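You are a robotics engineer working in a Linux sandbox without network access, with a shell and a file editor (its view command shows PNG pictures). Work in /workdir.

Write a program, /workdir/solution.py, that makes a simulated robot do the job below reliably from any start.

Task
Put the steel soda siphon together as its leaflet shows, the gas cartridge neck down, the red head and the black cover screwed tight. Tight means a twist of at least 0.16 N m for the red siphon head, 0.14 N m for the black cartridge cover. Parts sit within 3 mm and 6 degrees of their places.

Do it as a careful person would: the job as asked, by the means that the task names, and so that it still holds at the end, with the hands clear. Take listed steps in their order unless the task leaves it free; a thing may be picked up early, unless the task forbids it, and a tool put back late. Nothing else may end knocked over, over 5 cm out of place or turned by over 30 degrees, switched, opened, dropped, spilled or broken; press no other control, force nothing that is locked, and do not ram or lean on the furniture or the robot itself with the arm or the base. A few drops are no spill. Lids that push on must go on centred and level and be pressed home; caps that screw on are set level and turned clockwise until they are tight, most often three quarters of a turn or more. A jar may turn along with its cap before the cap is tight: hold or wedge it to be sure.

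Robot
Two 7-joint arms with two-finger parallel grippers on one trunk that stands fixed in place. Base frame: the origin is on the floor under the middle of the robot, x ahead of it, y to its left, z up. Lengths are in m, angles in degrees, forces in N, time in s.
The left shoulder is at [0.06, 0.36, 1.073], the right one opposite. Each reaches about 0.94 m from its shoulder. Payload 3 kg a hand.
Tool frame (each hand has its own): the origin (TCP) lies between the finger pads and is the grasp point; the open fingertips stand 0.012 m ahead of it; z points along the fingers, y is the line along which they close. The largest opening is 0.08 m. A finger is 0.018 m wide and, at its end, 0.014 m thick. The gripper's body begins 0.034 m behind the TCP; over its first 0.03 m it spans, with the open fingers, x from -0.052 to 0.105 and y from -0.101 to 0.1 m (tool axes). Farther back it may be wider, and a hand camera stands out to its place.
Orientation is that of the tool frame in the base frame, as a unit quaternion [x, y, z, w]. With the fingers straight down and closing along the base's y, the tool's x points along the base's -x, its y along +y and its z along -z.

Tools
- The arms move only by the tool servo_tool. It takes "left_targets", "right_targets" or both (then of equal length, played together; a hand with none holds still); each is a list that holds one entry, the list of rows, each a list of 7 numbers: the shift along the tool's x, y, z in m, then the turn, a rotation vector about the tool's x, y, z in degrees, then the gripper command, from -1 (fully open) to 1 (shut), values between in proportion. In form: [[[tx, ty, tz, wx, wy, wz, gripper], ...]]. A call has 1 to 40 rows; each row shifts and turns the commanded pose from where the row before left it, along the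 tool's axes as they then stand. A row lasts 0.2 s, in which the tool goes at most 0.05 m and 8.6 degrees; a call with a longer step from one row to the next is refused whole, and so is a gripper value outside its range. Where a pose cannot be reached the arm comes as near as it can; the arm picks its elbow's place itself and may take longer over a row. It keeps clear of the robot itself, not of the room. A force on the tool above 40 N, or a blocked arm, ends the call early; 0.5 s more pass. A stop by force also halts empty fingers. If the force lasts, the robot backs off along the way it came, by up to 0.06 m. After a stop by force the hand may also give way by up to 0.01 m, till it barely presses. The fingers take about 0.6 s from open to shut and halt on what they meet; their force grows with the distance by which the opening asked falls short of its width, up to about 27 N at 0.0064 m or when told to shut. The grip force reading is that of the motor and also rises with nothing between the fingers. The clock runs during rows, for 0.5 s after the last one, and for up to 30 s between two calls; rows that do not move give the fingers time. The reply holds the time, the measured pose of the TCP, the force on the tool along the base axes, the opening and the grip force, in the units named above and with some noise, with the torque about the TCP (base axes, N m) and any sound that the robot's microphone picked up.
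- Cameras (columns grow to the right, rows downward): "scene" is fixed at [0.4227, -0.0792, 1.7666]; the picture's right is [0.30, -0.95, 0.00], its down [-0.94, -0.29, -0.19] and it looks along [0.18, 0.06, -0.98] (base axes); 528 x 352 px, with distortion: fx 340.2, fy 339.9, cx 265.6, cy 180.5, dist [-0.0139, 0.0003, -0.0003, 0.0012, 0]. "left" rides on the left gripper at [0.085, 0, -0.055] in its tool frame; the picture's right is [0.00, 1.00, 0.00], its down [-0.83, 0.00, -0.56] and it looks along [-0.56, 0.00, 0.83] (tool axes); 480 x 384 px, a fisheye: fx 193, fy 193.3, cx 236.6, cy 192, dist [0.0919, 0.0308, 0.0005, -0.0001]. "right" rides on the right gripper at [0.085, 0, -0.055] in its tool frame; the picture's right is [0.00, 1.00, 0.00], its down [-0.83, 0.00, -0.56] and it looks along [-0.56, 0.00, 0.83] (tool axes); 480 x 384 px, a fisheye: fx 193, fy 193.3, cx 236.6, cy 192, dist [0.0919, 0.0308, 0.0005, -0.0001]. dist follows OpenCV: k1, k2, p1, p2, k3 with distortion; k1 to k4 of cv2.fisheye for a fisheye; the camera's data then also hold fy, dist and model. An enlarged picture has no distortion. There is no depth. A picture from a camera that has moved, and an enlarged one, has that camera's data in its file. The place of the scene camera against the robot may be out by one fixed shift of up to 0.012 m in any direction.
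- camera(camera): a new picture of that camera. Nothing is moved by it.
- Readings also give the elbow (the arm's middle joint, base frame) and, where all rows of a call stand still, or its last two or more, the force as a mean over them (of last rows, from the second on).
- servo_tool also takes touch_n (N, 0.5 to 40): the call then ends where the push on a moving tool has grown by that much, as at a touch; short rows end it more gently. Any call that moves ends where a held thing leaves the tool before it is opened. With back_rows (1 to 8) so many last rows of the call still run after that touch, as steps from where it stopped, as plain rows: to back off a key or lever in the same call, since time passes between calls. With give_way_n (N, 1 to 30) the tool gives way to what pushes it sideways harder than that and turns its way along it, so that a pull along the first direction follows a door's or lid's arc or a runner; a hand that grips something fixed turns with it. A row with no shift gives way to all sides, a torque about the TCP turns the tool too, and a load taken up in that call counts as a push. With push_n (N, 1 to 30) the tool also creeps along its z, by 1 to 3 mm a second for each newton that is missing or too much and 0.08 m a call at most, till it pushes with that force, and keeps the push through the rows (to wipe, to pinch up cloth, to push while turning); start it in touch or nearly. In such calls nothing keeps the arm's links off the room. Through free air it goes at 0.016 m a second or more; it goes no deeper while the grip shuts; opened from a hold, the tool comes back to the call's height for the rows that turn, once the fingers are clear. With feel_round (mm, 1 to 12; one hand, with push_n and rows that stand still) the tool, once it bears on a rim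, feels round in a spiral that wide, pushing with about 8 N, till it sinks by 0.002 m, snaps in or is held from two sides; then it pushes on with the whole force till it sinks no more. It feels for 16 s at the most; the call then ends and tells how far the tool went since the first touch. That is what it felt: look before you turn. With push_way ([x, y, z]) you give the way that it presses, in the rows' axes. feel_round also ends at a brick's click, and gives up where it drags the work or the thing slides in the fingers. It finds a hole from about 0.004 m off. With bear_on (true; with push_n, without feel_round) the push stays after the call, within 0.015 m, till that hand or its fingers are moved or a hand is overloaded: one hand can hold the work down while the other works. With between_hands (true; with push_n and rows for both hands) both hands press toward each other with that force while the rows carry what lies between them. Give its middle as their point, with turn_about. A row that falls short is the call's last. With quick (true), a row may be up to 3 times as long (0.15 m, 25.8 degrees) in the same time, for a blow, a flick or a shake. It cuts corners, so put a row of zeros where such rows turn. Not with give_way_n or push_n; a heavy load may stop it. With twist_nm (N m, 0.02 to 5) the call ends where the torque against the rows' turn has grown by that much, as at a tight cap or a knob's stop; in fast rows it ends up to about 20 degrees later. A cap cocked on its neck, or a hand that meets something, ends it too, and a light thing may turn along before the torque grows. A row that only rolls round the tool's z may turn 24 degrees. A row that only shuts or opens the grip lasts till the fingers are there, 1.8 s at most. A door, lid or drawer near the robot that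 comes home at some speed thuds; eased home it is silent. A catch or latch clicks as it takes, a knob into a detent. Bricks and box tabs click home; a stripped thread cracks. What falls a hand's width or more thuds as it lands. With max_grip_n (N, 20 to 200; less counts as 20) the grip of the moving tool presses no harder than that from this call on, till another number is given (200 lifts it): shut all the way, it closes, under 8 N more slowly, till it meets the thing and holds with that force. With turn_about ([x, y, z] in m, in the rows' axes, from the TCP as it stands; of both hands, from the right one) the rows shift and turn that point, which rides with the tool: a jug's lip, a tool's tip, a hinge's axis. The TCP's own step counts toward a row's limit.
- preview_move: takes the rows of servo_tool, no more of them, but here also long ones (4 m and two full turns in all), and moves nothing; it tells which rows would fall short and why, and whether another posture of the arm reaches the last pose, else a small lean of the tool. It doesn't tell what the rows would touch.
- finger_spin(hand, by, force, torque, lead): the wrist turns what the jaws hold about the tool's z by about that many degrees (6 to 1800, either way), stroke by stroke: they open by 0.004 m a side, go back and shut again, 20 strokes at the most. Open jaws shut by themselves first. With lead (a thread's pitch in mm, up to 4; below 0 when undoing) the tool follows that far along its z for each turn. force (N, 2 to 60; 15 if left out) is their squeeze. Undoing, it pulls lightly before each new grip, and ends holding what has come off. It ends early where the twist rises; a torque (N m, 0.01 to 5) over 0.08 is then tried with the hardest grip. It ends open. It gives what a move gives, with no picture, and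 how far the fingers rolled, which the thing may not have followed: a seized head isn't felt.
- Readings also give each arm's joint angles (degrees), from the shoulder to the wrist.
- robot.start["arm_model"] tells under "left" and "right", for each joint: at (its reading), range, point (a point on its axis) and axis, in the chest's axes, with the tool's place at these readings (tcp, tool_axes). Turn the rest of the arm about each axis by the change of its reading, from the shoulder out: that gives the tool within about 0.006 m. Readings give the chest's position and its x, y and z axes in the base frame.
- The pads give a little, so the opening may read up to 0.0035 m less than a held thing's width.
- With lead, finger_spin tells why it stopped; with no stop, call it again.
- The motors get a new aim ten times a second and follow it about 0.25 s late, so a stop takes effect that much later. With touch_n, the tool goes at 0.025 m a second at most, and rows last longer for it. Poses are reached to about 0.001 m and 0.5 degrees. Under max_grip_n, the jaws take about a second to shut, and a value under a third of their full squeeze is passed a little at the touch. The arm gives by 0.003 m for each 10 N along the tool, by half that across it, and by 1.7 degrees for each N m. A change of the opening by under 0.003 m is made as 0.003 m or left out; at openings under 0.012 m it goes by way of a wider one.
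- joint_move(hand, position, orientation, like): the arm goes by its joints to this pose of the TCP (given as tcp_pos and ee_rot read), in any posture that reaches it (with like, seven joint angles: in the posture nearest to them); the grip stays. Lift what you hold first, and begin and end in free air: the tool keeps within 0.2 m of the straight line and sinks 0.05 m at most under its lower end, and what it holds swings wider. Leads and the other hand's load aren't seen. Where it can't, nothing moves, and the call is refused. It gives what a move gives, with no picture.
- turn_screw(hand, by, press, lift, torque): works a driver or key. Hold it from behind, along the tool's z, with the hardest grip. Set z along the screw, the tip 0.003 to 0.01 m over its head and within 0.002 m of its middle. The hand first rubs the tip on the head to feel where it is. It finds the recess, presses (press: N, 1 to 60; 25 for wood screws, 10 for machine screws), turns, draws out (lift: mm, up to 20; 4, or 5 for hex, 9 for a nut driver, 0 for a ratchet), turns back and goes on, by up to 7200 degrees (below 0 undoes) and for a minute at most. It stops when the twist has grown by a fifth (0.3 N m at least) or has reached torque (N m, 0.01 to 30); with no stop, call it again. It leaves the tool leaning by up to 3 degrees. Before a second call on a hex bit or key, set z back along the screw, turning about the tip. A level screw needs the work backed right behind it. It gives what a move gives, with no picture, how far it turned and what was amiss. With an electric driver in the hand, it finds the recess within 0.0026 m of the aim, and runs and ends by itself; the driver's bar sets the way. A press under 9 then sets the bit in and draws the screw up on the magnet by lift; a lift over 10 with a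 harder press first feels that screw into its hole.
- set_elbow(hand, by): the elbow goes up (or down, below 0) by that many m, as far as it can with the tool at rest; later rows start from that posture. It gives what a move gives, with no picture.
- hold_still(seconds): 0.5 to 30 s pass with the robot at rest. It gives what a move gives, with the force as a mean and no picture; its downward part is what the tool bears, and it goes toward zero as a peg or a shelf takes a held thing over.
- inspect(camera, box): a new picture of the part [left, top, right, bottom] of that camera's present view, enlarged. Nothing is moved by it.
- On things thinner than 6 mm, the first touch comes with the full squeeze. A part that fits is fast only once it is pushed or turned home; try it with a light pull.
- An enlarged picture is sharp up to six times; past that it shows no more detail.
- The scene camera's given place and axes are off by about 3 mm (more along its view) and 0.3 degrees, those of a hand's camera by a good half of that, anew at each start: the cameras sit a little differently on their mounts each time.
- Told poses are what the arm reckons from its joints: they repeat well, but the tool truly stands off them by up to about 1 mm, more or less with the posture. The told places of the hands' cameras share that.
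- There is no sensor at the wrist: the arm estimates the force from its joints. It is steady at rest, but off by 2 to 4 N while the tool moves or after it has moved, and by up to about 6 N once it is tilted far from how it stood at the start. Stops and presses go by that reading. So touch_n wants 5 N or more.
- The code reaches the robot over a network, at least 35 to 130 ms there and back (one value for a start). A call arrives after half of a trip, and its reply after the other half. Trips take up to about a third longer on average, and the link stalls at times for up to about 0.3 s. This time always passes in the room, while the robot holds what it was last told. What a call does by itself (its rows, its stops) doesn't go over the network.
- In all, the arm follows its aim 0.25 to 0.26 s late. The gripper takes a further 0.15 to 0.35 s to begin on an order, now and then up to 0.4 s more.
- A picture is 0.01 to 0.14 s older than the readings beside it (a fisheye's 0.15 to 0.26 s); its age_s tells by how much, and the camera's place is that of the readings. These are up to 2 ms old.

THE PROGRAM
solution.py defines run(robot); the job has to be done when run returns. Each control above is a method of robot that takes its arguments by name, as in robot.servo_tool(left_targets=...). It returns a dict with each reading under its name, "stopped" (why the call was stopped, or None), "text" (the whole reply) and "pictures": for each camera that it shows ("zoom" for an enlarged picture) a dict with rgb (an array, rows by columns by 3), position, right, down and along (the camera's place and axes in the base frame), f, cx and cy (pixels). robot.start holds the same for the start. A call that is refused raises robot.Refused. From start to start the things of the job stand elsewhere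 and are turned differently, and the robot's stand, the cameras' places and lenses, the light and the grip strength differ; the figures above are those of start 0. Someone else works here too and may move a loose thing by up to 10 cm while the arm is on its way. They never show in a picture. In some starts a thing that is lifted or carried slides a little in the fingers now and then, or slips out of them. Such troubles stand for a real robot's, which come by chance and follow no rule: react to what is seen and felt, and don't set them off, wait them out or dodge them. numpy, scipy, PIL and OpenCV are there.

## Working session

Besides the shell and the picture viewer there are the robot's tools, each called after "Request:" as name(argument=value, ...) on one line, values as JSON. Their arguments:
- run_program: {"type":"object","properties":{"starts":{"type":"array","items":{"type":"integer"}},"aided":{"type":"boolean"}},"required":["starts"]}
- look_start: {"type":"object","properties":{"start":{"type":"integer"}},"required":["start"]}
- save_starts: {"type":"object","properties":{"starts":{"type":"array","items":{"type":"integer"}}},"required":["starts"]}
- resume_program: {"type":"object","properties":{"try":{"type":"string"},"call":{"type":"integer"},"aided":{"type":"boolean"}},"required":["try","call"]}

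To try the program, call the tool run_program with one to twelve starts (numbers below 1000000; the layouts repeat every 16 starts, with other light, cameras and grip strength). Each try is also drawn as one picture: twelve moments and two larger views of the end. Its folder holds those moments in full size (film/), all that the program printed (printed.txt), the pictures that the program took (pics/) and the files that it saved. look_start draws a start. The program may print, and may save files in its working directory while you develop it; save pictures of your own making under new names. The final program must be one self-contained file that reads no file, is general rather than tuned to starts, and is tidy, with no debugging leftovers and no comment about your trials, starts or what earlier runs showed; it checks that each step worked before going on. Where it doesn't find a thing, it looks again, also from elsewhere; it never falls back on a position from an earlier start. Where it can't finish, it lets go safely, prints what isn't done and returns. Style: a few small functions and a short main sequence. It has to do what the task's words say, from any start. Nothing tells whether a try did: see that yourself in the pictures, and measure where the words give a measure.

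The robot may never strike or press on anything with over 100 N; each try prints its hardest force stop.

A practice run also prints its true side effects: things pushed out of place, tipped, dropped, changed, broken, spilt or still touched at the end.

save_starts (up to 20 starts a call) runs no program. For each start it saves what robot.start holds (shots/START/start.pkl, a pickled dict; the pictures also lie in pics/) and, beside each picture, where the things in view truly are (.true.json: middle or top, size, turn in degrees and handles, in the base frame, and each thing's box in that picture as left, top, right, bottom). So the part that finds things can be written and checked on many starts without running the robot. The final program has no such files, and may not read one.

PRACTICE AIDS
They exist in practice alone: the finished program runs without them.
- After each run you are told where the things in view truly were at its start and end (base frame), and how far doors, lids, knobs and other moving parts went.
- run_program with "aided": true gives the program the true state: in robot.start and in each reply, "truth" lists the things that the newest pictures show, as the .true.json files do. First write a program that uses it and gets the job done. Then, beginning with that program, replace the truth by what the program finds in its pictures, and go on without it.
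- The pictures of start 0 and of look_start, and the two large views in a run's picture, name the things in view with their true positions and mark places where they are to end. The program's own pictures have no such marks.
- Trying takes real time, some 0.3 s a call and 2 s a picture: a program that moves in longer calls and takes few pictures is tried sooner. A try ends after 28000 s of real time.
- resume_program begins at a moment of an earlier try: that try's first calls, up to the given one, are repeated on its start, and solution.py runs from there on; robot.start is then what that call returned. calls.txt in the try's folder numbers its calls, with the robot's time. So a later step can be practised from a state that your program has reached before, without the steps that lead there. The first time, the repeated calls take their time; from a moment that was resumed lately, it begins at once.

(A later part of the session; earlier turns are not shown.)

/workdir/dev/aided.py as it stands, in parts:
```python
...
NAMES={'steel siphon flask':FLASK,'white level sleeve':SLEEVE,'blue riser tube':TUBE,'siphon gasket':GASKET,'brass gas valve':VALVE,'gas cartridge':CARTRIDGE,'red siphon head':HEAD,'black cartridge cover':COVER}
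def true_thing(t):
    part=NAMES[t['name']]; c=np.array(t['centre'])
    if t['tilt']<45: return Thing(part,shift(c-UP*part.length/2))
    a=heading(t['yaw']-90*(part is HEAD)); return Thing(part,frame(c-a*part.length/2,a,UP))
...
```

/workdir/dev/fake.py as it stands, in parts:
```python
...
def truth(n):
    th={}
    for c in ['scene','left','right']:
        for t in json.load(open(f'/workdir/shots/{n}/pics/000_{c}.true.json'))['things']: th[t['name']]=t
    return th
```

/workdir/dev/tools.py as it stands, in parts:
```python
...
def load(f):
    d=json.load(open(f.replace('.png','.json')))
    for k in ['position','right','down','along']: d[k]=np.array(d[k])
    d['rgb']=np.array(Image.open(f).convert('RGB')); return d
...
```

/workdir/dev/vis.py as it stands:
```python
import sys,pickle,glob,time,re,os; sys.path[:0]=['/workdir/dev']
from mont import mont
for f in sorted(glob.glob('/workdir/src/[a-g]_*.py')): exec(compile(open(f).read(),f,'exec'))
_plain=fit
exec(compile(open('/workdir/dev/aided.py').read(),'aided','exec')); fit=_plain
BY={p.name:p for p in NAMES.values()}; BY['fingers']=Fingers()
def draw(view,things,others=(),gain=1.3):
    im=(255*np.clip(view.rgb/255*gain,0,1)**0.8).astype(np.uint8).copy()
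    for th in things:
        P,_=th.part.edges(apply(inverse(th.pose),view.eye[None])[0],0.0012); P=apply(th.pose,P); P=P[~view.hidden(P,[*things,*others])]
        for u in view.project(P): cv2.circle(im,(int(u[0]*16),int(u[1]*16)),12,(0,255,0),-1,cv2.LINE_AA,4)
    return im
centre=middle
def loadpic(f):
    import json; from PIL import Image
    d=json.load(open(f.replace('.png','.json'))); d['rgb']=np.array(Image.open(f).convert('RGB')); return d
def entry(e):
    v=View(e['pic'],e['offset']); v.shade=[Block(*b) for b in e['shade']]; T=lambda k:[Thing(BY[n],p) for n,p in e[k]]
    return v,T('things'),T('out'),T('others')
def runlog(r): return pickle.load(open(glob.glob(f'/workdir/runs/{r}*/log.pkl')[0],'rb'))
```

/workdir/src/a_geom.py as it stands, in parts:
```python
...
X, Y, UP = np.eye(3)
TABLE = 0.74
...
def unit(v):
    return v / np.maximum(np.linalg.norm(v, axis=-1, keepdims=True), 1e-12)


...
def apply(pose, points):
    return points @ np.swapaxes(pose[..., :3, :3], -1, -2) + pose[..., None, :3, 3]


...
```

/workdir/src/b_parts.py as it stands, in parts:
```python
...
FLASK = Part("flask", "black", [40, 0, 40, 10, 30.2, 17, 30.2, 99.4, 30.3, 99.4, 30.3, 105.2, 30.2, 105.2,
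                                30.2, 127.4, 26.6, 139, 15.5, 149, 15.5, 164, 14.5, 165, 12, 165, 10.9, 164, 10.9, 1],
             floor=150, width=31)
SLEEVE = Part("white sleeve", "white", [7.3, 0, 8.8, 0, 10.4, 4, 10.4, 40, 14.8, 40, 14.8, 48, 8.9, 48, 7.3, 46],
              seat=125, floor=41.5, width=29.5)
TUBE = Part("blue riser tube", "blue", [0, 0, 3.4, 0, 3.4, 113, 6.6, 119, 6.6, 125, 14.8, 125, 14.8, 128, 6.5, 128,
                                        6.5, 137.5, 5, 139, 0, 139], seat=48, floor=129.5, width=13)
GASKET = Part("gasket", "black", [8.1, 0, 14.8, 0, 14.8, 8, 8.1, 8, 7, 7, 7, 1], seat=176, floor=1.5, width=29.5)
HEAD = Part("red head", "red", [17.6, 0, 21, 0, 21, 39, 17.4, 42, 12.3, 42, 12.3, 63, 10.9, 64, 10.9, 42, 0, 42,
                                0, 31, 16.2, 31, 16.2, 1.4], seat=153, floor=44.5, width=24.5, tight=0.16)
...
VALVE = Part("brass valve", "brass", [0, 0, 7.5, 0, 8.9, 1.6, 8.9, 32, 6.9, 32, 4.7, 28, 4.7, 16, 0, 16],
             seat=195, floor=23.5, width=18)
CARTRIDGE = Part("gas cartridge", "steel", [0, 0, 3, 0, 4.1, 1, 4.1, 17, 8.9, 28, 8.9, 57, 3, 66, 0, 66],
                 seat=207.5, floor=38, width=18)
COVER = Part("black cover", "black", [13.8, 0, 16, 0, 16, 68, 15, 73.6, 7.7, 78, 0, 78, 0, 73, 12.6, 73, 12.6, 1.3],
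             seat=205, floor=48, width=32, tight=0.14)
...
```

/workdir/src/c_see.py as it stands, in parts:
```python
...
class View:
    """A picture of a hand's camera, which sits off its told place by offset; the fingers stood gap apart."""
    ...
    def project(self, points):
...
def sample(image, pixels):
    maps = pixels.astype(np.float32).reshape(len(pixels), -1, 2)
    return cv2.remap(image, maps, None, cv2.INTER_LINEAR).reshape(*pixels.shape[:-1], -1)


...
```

```bash
cd /workdir/dev; cat exp3.py mont.py fake.py; cat > t12.py <<'E'
from vis import *
ims=[]
for n in (16,19):
    D=pickle.load(open(f'/workdir/runs/010_start{n}/data.pkl','rb'))
    raws=[k for k in D if isinstance(k,tuple) and k[2]=='raw']; print(raws)
    gx,gy=np.meshgrid(np.arange(1.1,0.4,-0.0015),np.arange(0.45,-0.45,-0.0015),indexing='ij'); P=np.stack([gx,gy,0*gx+TABLE],-1)
    for k in raws:
        v=View(D[k]); ims.append(np.clip(sample(v.rgb,v.project(P))*1.2,0,255).astype(np.uint8))
rows=[np.hstack([cv2.resize(i,(480,373),interpolation=cv2.INTER_AREA) for i in ims[k:k+4]]) for k in (0,4)]
cv2.imwrite('a.png',np.vstack(rows)[...,::-1])
E
python3 t12.py
```

```text
def zoomP(a,P):
    c=a.pose@CAM; p=dict(a.lens,position=c[:3,3],right=c[:3,0],down=c[:3,1],along=c[:3,2]); u=project(p,P)
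    box=np.clip([*u.min(0),*u.max(0)],0,[480,384,480,384]).round().astype(int).tolist()
    return a.robot.inspect(camera=a.name,box=box)
def run(robot):
    import pickle
    L,R=Arm(robot,'left'),Arm(robot,'right')
    room=[Block(shift(0.7,0,0.64),(1,1,0.27),0),Block(shift(1.1,0,0.8),(0.2,1,0.25),0)]
    T={t['name']:t for t in robot.start['truth']}; rng=np.random.default_rng(int(robot.start['left_tcp_pos'][0]*1e4))
    out={}
    for k,(x,y) in enumerate([(0.56,0.2),(0.86,0.2)]):
        for a,sg in ((L,1),(R,-1)) if k or L.pose[1,3]<0.19 else ((R,-1),(L,1)):
            eye=np.array([x,sg*y+0.03,1.14]); tgt=np.array([0.71,0.03+sg*0.05,0.74])
            poses=np.array([frame(eye,tgt-eye)@turn(UP,r)@turn(Y,14)@shift(-0.085,0,0.055) for r in range(0,360,20)])
            o=L if a is R else R
            paths,cost=a.chain.follow(poses[:,None],a.hand(),room+o.blocks())
            a.travel(paths[cost.argmin(),0],room+o.blocks())
        for a in (L,R):
            r=robot.camera(camera=a.name); T.update({t['name']:t for t in r['truth']}); out[k,a.name,'raw']=r['pictures'][a.name]; out[k,a.name,'pose']=a.pose
        if k==1:
            for a in (L,R):
                for n in ['steel siphon flask','white level sleeve','blue riser tube','siphon gasket','brass gas valve','gas cartridge','red siphon head','black cartridge cover']:
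                    if n in T:
                        P=np.array(T[n]['centre'])+rng.normal(size=3)*0.003; rad=max(T[n]['size'])/2+0.02
                        out[k,a.name,n]=zoomP(a,P+rad*np.vstack([np.eye(3),-np.eye(3)]))['pictures']['zoom']
    for a in (L,R):
        a.jaws(0.03); out['cal',a.name]=zoom(a,a.pose[:3,3],0.035); out['calpose',a.name]=(a.pose,a.gap)
    out['truth']=T
    pickle.dump(out,open('data.pkl','wb'))
import sys,glob
from PIL import Image, ImageDraw
def mont(fs,out='/workdir/dev/a.png',cols=4,size=400):
    W=Image.new('RGB',(size*min(cols,len(fs)),size*((len(fs)+cols-1)//cols)))
    for i,f in enumerate(fs):
        im=Image.open(f).convert('RGB') if isinstance(f,str) else Image.fromarray(f)
        k=size/max(im.size); im=im.resize((int(im.size[0]*k),int(im.size[1]*k)),Image.LANCZOS)
        if isinstance(f,str): ImageDraw.Draw(im).text((3,3),f.split('/')[-1],fill=(255,255,0))
        W.paste(im,((i%cols)*size,(i//cols)*size))
    W.save(out)
if __name__=='__main__':
    mont(sys.argv[3:],cols=int(sys.argv[1]),size=int(sys.argv[2]))
import pickle, json, numpy as np
class Fake:
    class Refused(Exception): pass
    def __init__(s,n): s.start=pickle.load(open(f'/workdir/shots/{n}/start.pkl','rb'))
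def truth(n):
    th={}
    for c in ['scene','left','right']:
        for t in json.load(open(f'/workdir/shots/{n}/pics/000_{c}.true.json'))['things']: th[t['name']]=t
    return thTraceback (most recent call last):
  File "/workdir/dev/t12.py", line 5, in <module>
    raws=[k for k in D if isinstance(k,tuple) and k[2]=='raw']; print(raws)
                                                  ~^^^
IndexError: tuple index out of range
```

```bash
cd /workdir/dev && sed -i "s/k\[2\]=='raw'/k[-1]=='raw'/; s/for n in (16,19)/for n in (16,19,21)/; s/for k in (0,4)\]/for k in (0,4,8)]/" t12.py && python3 t12.py
```

```text
[(0, 'left', 'raw'), (0, 'right', 'raw'), (1, 'left', 'raw'), (1, 'right', 'raw')]
[(0, 'left', 'raw'), (0, 'right', 'raw'), (1, 'left', 'raw'), (1, 'right', 'raw')]
[(0, 'left', 'raw'), (0, 'right', 'raw'), (1, 'left', 'raw'), (1, 'right', 'raw')]
```

View /workdir/dev/a.png

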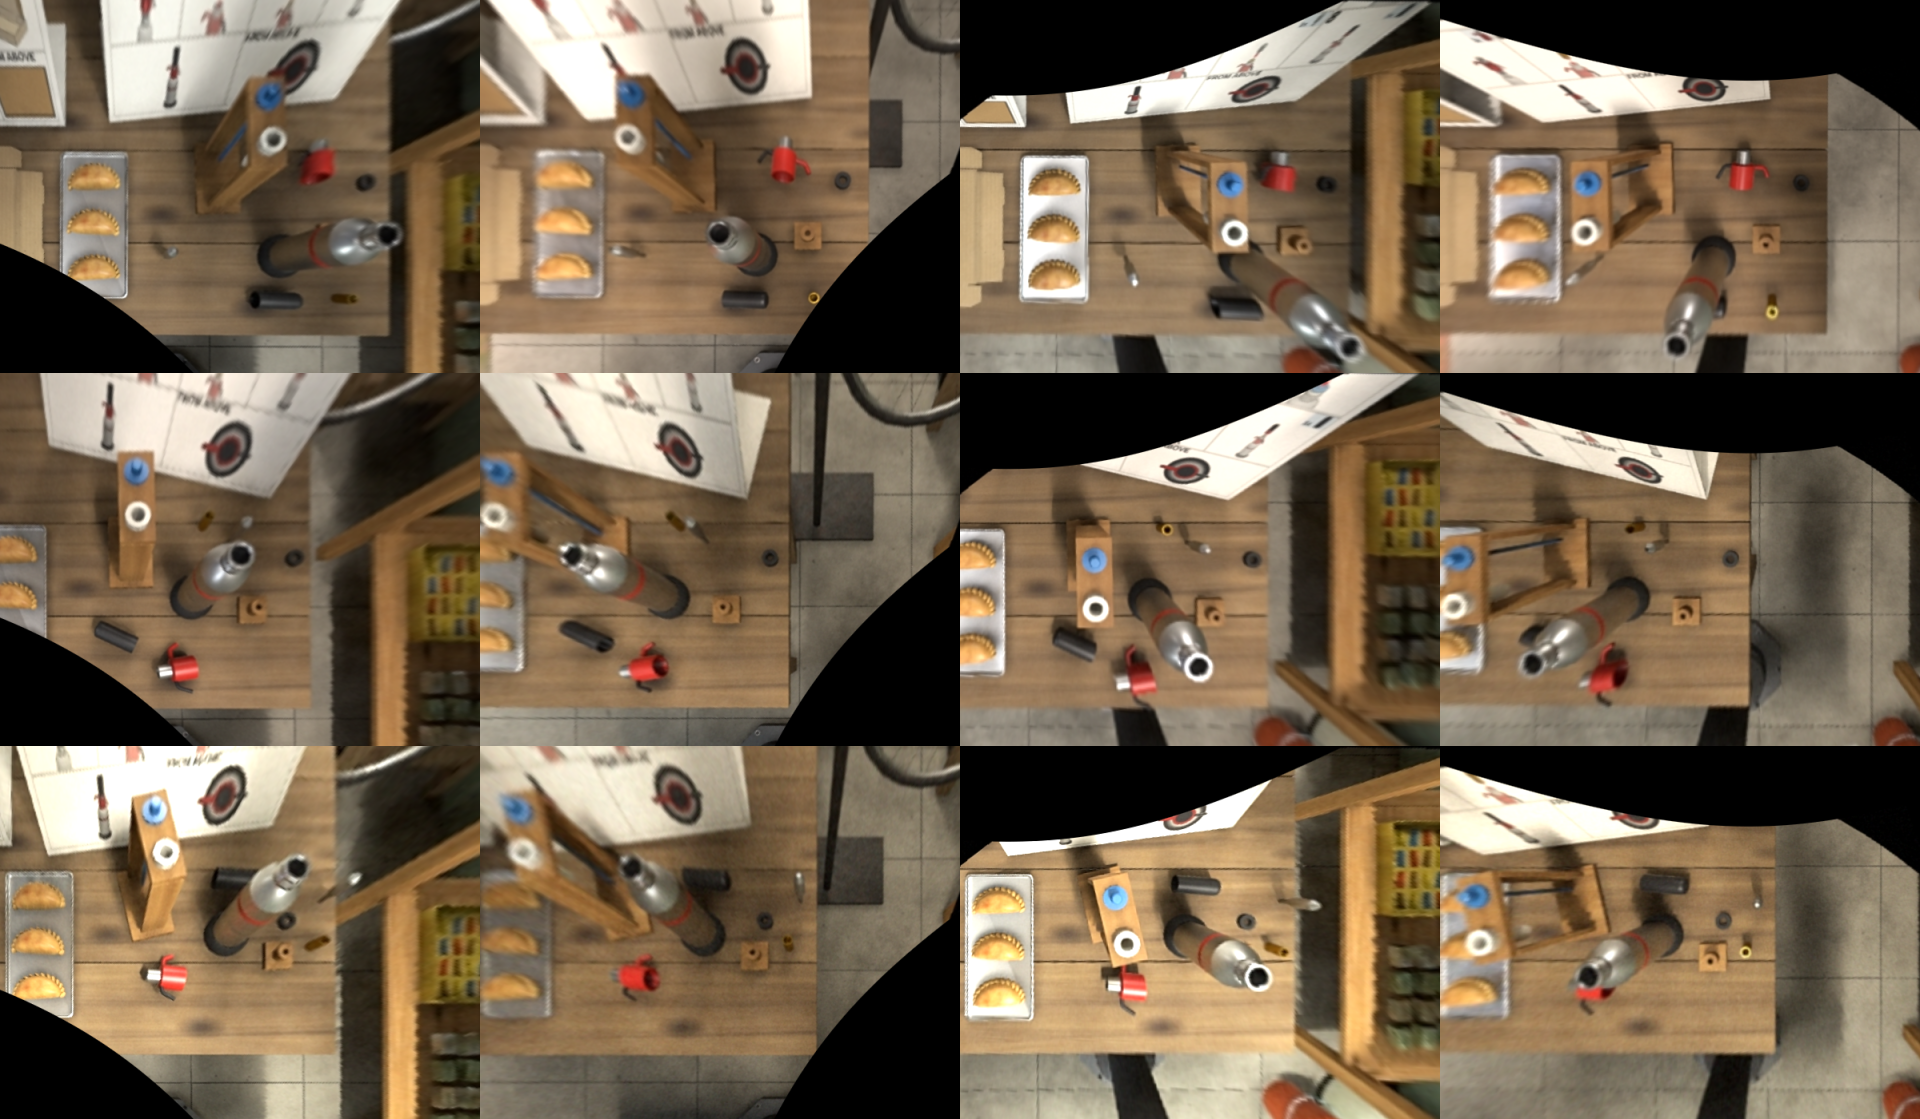

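```bash
cd /workdir/dev && cat > t13.py <<'E'
from vis import *
rows=[]
gx,gy=np.meshgrid(np.arange(1.02,0.45,-0.0015),np.arange(0.42,-0.38,-0.0015),indexing='ij'); P=np.stack([gx,gy,0*gx+TABLE+0.01],-1)
for n in (16,19,21,22):
    D=pickle.load(open(f'/workdir/runs/010_start{n}/data.pkl','rb')); F=[]
    for k in [k for k in D if k[-1]=='raw']:
        v=View(D[k]); L=np.log(cv2.GaussianBlur(v.rgb,None,0.6)+8); f=L@np.array([[1/3,1/3,1/3],[1,-1,0],[-.5,-.5,1]]).T
        w=sample(f.astype(np.float32),v.project(P)); ok=sample(v.rgb,v.project(P)).sum(-1)>12
        m=np.median(w[100:330,120:420].reshape(-1,3),0); print(n,k[:2],m); w=w-m; w[~ok]=np.nan; F.append(w)
    M=np.nan_to_num(np.nanmedian(F,0)); S=np.nan_to_num(np.nanmean(F,0))
    rows.append(np.hstack([np.clip(128+a,0,255) for a in (M[...,0]*150,M[...,1]*800,M[...,2]*400)]))
cv2.imwrite('a.png',np.vstack(rows).astype(np.uint8))
E
python3 t13.py 2>&1 | grep -v Warn
```

```text
16 (0, 'left') [ 4.31  0.18 -0.35]
16 (0, 'right') [ 4.4   0.23 -0.4 ]
16 (1, 'left') [ 4.54  0.18 -0.35]
16 (1, 'right') [ 4.52  0.23 -0.4 ]
19 (0, 'left') [ 4.42  0.21 -0.4 ]
19 (0, 'right') [ 4.4   0.21 -0.42]
19 (1, 'left') [ 4.58  0.21 -0.39]
19 (1, 'right') [ 4.5   0.22 -0.42]
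21 (0, 'left') [ 4.71  0.2  -0.42]
21 (0, 'right') [ 4.41  0.23 -0.45]
21 (1, 'left') [ 4.93  0.19 -0.41]
21 (1, 'right') [ 4.66  0.22 -0.45]
22 (0, 'left') [ 4.36  0.25 -0.48]
22 (0, 'right') [ 4.38  0.3  -0.56]
22 (1, 'left') [ 4.55  0.25 -0.48]
22 (1, 'right') [ 4.4   0.3  -0.57]
```

View /workdir/dev/a.png

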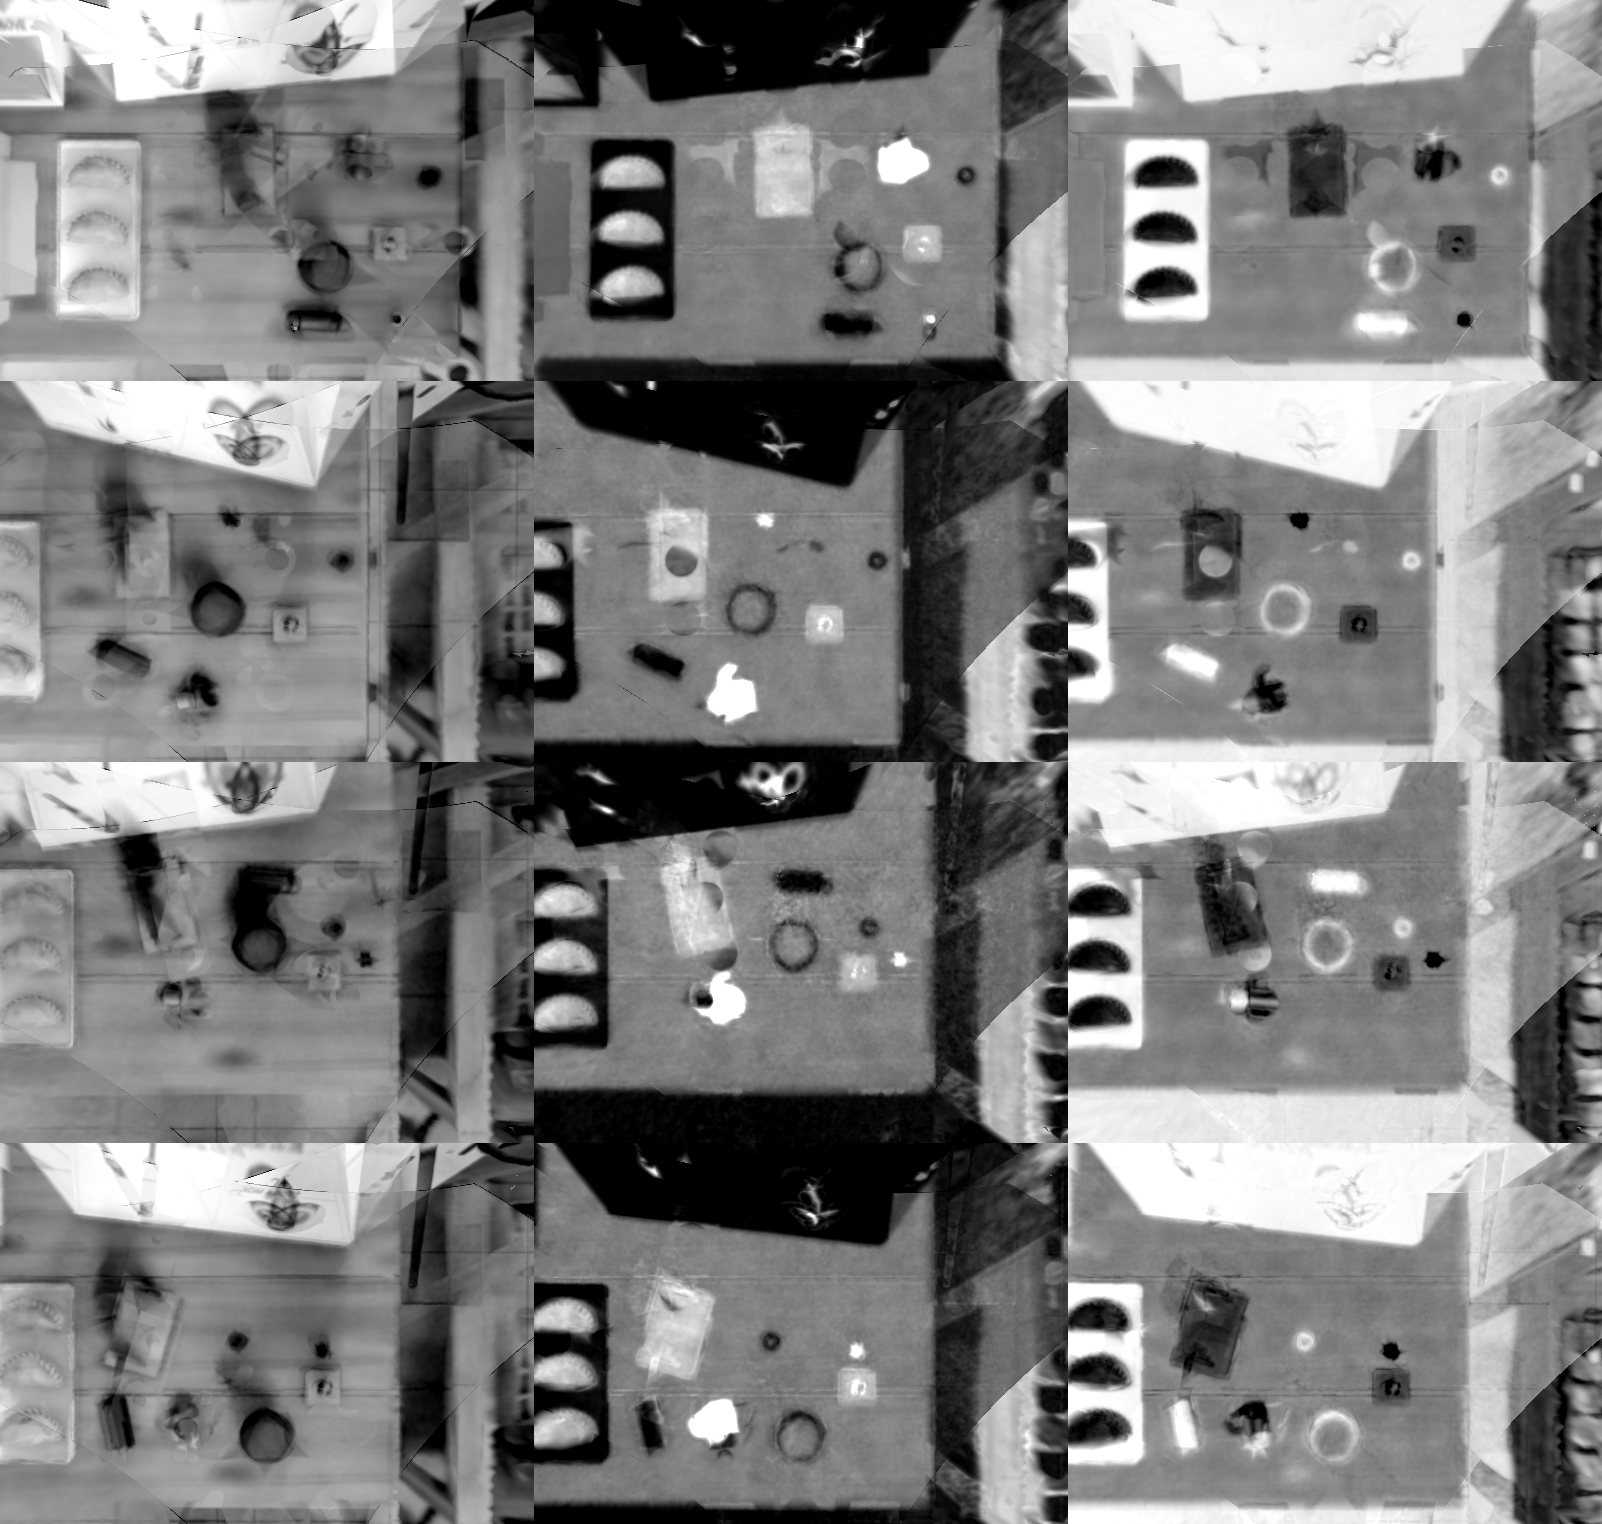

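```bash
cd /workdir/dev && python3 - <<'E'
from vis import *
D=pickle.load(open(f'/workdir/runs/010_start19/data.pkl','rb'))
ks=[k for k in D if k[-1]=='raw']
for k in ks: print(k, np.round(View(D[k]).tool[:3],2).tolist())
print({k:v for k,v in D[ks[0]].items() if k!='rgb'})
cv2.imwrite('a.png',np.hstack([D[k]['rgb'] for k in ks])[...,::-1])
from fake import *
for n in range(16):
    T=truth(n); print(n,*[f"{p.name.split()[-1][:4]}({T[k]['centre'][0]:.2f},{T[k]['centre'][1]:.2f})" for k,p in NAMES.items() if k in T and p not in (SLEEVE,TUBE)],*[f"{k[:4]}({T[k]['centre'][0]:.2f},{T[k]['centre'][1]:.2f})" for k in ('tube holder','baking tray') if k in T])
E
```

```text
(0, 'left', 'raw') [[-0.8, 0.58, 0.14, 0.64], [0.55, 0.81, -0.2, 0.17], [-0.23, -0.08, -0.97, 1.11]]
(0, 'right', 'raw') [[-0.59, -0.78, 0.19, 0.62], [-0.77, 0.62, 0.15, -0.1], [-0.24, -0.06, -0.97, 1.11]]
(1, 'left', 'raw') [[0.98, 0.18, -0.1, 0.77], [0.14, -0.94, -0.31, 0.2], [-0.15, 0.29, -0.95, 1.1]]
(1, 'right', 'raw') [[1.0, -0.03, -0.09, 0.77], [0.01, -0.94, 0.34, -0.15], [-0.09, -0.34, -0.93, 1.1]]
{'position': array([0.56, 0.23, 1.14]), 'right': array([ 0.58,  0.81, -0.08]), 'down': array([ 0.58, -0.35,  0.74]), 'along': array([ 0.57, -0.48, -0.67]), 'f': 193.0, 'cx': 236.6, 'cy': 192.0, 'fy': 193.3, 'dist': array([ 0.09,  0.03,  0.  , -0.  ]), 'model': 'fisheye', 'age_s': 0.212}
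0 flas(0.62,-0.07) gask(0.76,-0.23) valv(0.54,-0.18) cart(0.62,0.14) head(0.79,-0.13) cove(0.54,-0.06) tube(0.76,0.05) baki(0.68,0.28)
1 flas(0.74,0.05) gask(0.74,0.26) valv(0.63,-0.10) cart(0.89,0.18) head(0.62,0.08) cove(0.88,0.05) tube(0.79,0.16) baki(0.78,0.38)
2 flas(0.71,0.04) gask(0.80,0.07) valv(0.60,0.26) cart(0.85,0.07) head(0.60,0.13) cove(0.80,-0.07) tube(0.77,0.19) baki(0.72,0.38)
3 flas(0.68,0.10) gask(0.75,-0.10) valv(0.81,0.07) cart(0.78,0.03) head(0.55,0.13) cove(0.60,0.24) tube(0.76,0.21) baki(0.68,0.42)
4 flas(0.76,-0.09) gask(0.57,0.03) valv(0.87,0.01) cart(0.56,-0.06) head(0.61,-0.14) cove(0.80,-0.17) tube(0.71,0.05) baki(0.72,0.23)
5 flas(0.74,0.03) gask(0.77,-0.08) valv(0.72,-0.13) cart(0.81,-0.15) head(0.66,0.15) cove(0.84,0.02) baki(0.72,0.38)
6 flas(0.58,0.02) gask(0.72,0.07) valv(0.71,-0.07) cart(0.66,0.07) head(0.59,0.14) cove(0.60,0.24) tube(0.74,0.21) baki(0.68,0.38)
7 flas(0.69,-0.07) gask(0.61,-0.21) valv(0.83,-0.03) cart(0.73,-0.25) head(0.54,0.06) cove(0.82,-0.12) tube(0.66,0.11) baki(0.72,0.28)
8 flas(0.81,-0.15) gask(0.56,-0.16) valv(0.67,-0.04) cart(0.58,0.07) head(0.60,-0.07) cove(0.64,-0.23) tube(0.75,0.07) baki(0.72,0.23)
9 flas(0.76,-0.04) gask(0.77,-0.24) valv(0.64,-0.18) cart(0.84,-0.20) head(0.66,0.02) cove(0.78,-0.14) baki(0.72,0.28)
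10 flas(0.67,0.15) gask(0.63,0.25) valv(0.77,0.05) cart(0.83,0.11) head(0.65,-0.09) cove(0.65,0.04)
11 flas(0.77,-0.06) gask(0.89,0.12) valv(0.61,-0.14) cart(0.56,0.06) head(0.61,-0.04) cove(0.65,0.13) tube(0.78,0.05) baki(0.72,0.28)
12 flas(0.74,0.06) gask(0.87,-0.10) valv(0.77,-0.03) cart(0.56,-0.07) head(0.60,0.24) cove(0.64,0.12) tube(0.81,0.18) baki(0.72,0.38)
13 flas(0.72,-0.04) gask(0.62,0.11) valv(0.62,-0.01) cart(0.53,0.01) head(0.83,-0.01) cove(0.79,-0.16) tube(0.79,0.11) baki(0.72,0.28)
14 flas(0.68,-0.04) gask(0.57,-0.15) valv(0.72,-0.21) cart(0.67,0.18) head(0.52,0.10) cove(0.76,-0.14) tube(0.72,0.09) baki(0.68,0.28)
15 flas(0.69,0.06) gask(0.71,-0.13) valv(0.74,0.16) cart(0.84,0.19) head(0.55,0.02) cove(0.81,-0.08) tube(0.63,0.19) baki(0.68,0.38)
```

View /workdir/dev/a.png

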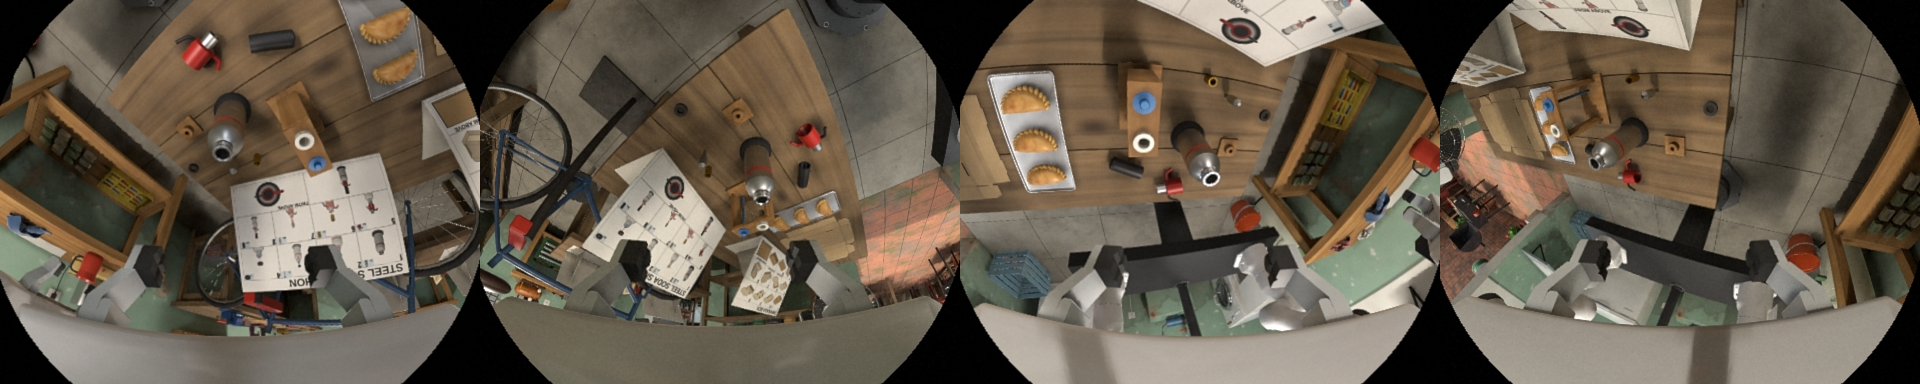

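```bash
cd /workdir/dev && cat > t14.py <<'E'
from vis import *
from collections import defaultdict
S=defaultdict(list)
gx,gy=np.meshgrid(np.arange(0.58,0.86,0.01),np.arange(-0.15,0.2,0.01),indexing='ij'); G=np.stack([gx,gy,0*gx+TABLE],-1)
for n in range(16,24):
    D=pickle.load(open(f'/workdir/runs/010_start{n}/data.pkl','rb')); T=D['truth']; th={p:true_thing(T[k]) for k,p in NAMES.items() if k in T}
    for k in [k for k in D if k[-1]=='raw']:
        v=View(D[k]); L=np.log(cv2.GaussianBlur(v.rgb,None,0.6)+8); f=(L@np.array([[1/3,1/3,1/3],[1,-1,0],[-.5,-.5,1]]).T).astype(np.float32)
        f-=np.median(sample(f,v.project(G)).reshape(-1,3),0); f=np.dstack([f[...,0],f[...,1]*.45-f[...,2]*.89,f[...,1]*.89+f[...,2]*.45])
        at=lambda P:sample(f,v.project(np.array(P)[None]))[0]
        for name,p,pt in (('sleeve',SLEEVE,(0.012,0,.048)),('tube',TUBE,(0,0,.13)),('gasket',GASKET,(.011,0,.006)),('head',HEAD,(0,0,.022)),('collar',HEAD,(0,0,.055)),('valve',VALVE,(0,0,.02)),('cart60',CARTRIDGE,(0,0,.061)),('cart50',CARTRIDGE,(0,0,.05)),('cart35',CARTRIDGE,(0,0,.035)),('cover',COVER,(0,0,.04)),('shoulder',FLASK,(0,0,.135))):
            if p in th: S[name].append(at(apply(th[p].pose,np.array([pt]))[0]))
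        c=th[FLASK].pose[:3,3]; S['foot'].append(at(c+0.035*unit((v.eye-c)*[1,1,0])+0.012*UP))
        S['holder'].append(at([*T['tube holder']['centre'][:2],0.88])); S['cholder'].append(at(np.array([*T['cartridge holder']['centre'][:2],0.75])+[.017,.017,0]))
        S['table']+=list(sample(f,v.project(G[::4,::4])).reshape(-1,3))
for k,a in S.items(): print(f'{k:9s}',*[np.percentile(np.array(a)[:,i],[10,25,50,75,90]) for i in range(3)])
E
python3 t14.py
```

```text
sleeve    [0.73 0.77 0.88 0.92 1.04] [-0.4  -0.38 -0.36 -0.32 -0.27] [-0.02 -0.02 -0.01 -0.01 -0.  ]
tube      [-0.27 -0.11  0.09  0.29  0.44] [-1.38 -1.29 -1.25 -1.09 -0.97] [-0.24 -0.21 -0.17 -0.13 -0.09]
gasket    [-0.83 -0.63 -0.54 -0.43 -0.26] [-0.35 -0.32 -0.27 -0.21 -0.14] [-0.   -0.    0.01  0.01  0.02]
head      [-0.4  -0.18 -0.03  0.19  0.36] [0.19 0.34 0.54 0.66 0.75] [0.38 0.48 0.59 0.67 0.71]
collar    [-0.38  0.07  0.37  0.66  0.88] [-0.44 -0.4  -0.34 -0.07  0.11] [-0.01 -0.    0.01  0.19  0.3 ]
valve     [-1.14 -0.94 -0.69 -0.49 -0.11] [0.41 0.53 0.72 0.92 1.07] [-0.31 -0.26 -0.19 -0.18 -0.14]
cart60    [0.15 0.31 0.41 0.57 0.7 ] [-0.41 -0.39 -0.35 -0.31 -0.27] [-0.02 -0.02 -0.01 -0.01  0.  ]
cart50    [-0.1   0.05  0.24  0.38  0.5 ] [-0.38 -0.35 -0.31 -0.28 -0.22] [-0.03 -0.02 -0.01 -0.    0.  ]
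cart35    [-0.46 -0.44 -0.3  -0.04  0.1 ] [-0.3  -0.16 -0.08 -0.04 -0.  ] [-0.02 -0.01 -0.01 -0.    0.  ]
cover     [-0.88 -0.63 -0.45 -0.26 -0.05] [-0.41 -0.4  -0.39 -0.36 -0.32] [-0.01 -0.01  0.01  0.02  0.03]
shoulder  [-0.19 -0.04  0.25  0.41  0.55] [-0.45 -0.38 -0.35 -0.31 -0.28] [-0.02 -0.01 -0.    0.    0.01]
foot      [-1.31 -1.02 -0.91 -0.74 -0.67] [-0.41 -0.36 -0.34 -0.31 -0.28] [-0.02 -0.01 -0.    0.01  0.03]
holder    [0.06 0.12 0.16 0.24 0.3 ] [0.15 0.18 0.22 0.25 0.26] [-0.02 -0.01 -0.    0.01  0.02]
cholder   [-0.12 -0.08  0.02  0.08  0.16] [0.12 0.16 0.17 0.2  0.22] [-0.01 -0.01 -0.    0.    0.01]
table     [-0.46 -0.22 -0.02  0.12  0.23] [-0.18 -0.03 -0.    0.03  0.18] [-0.02 -0.01  0.    0.01  0.02]
```

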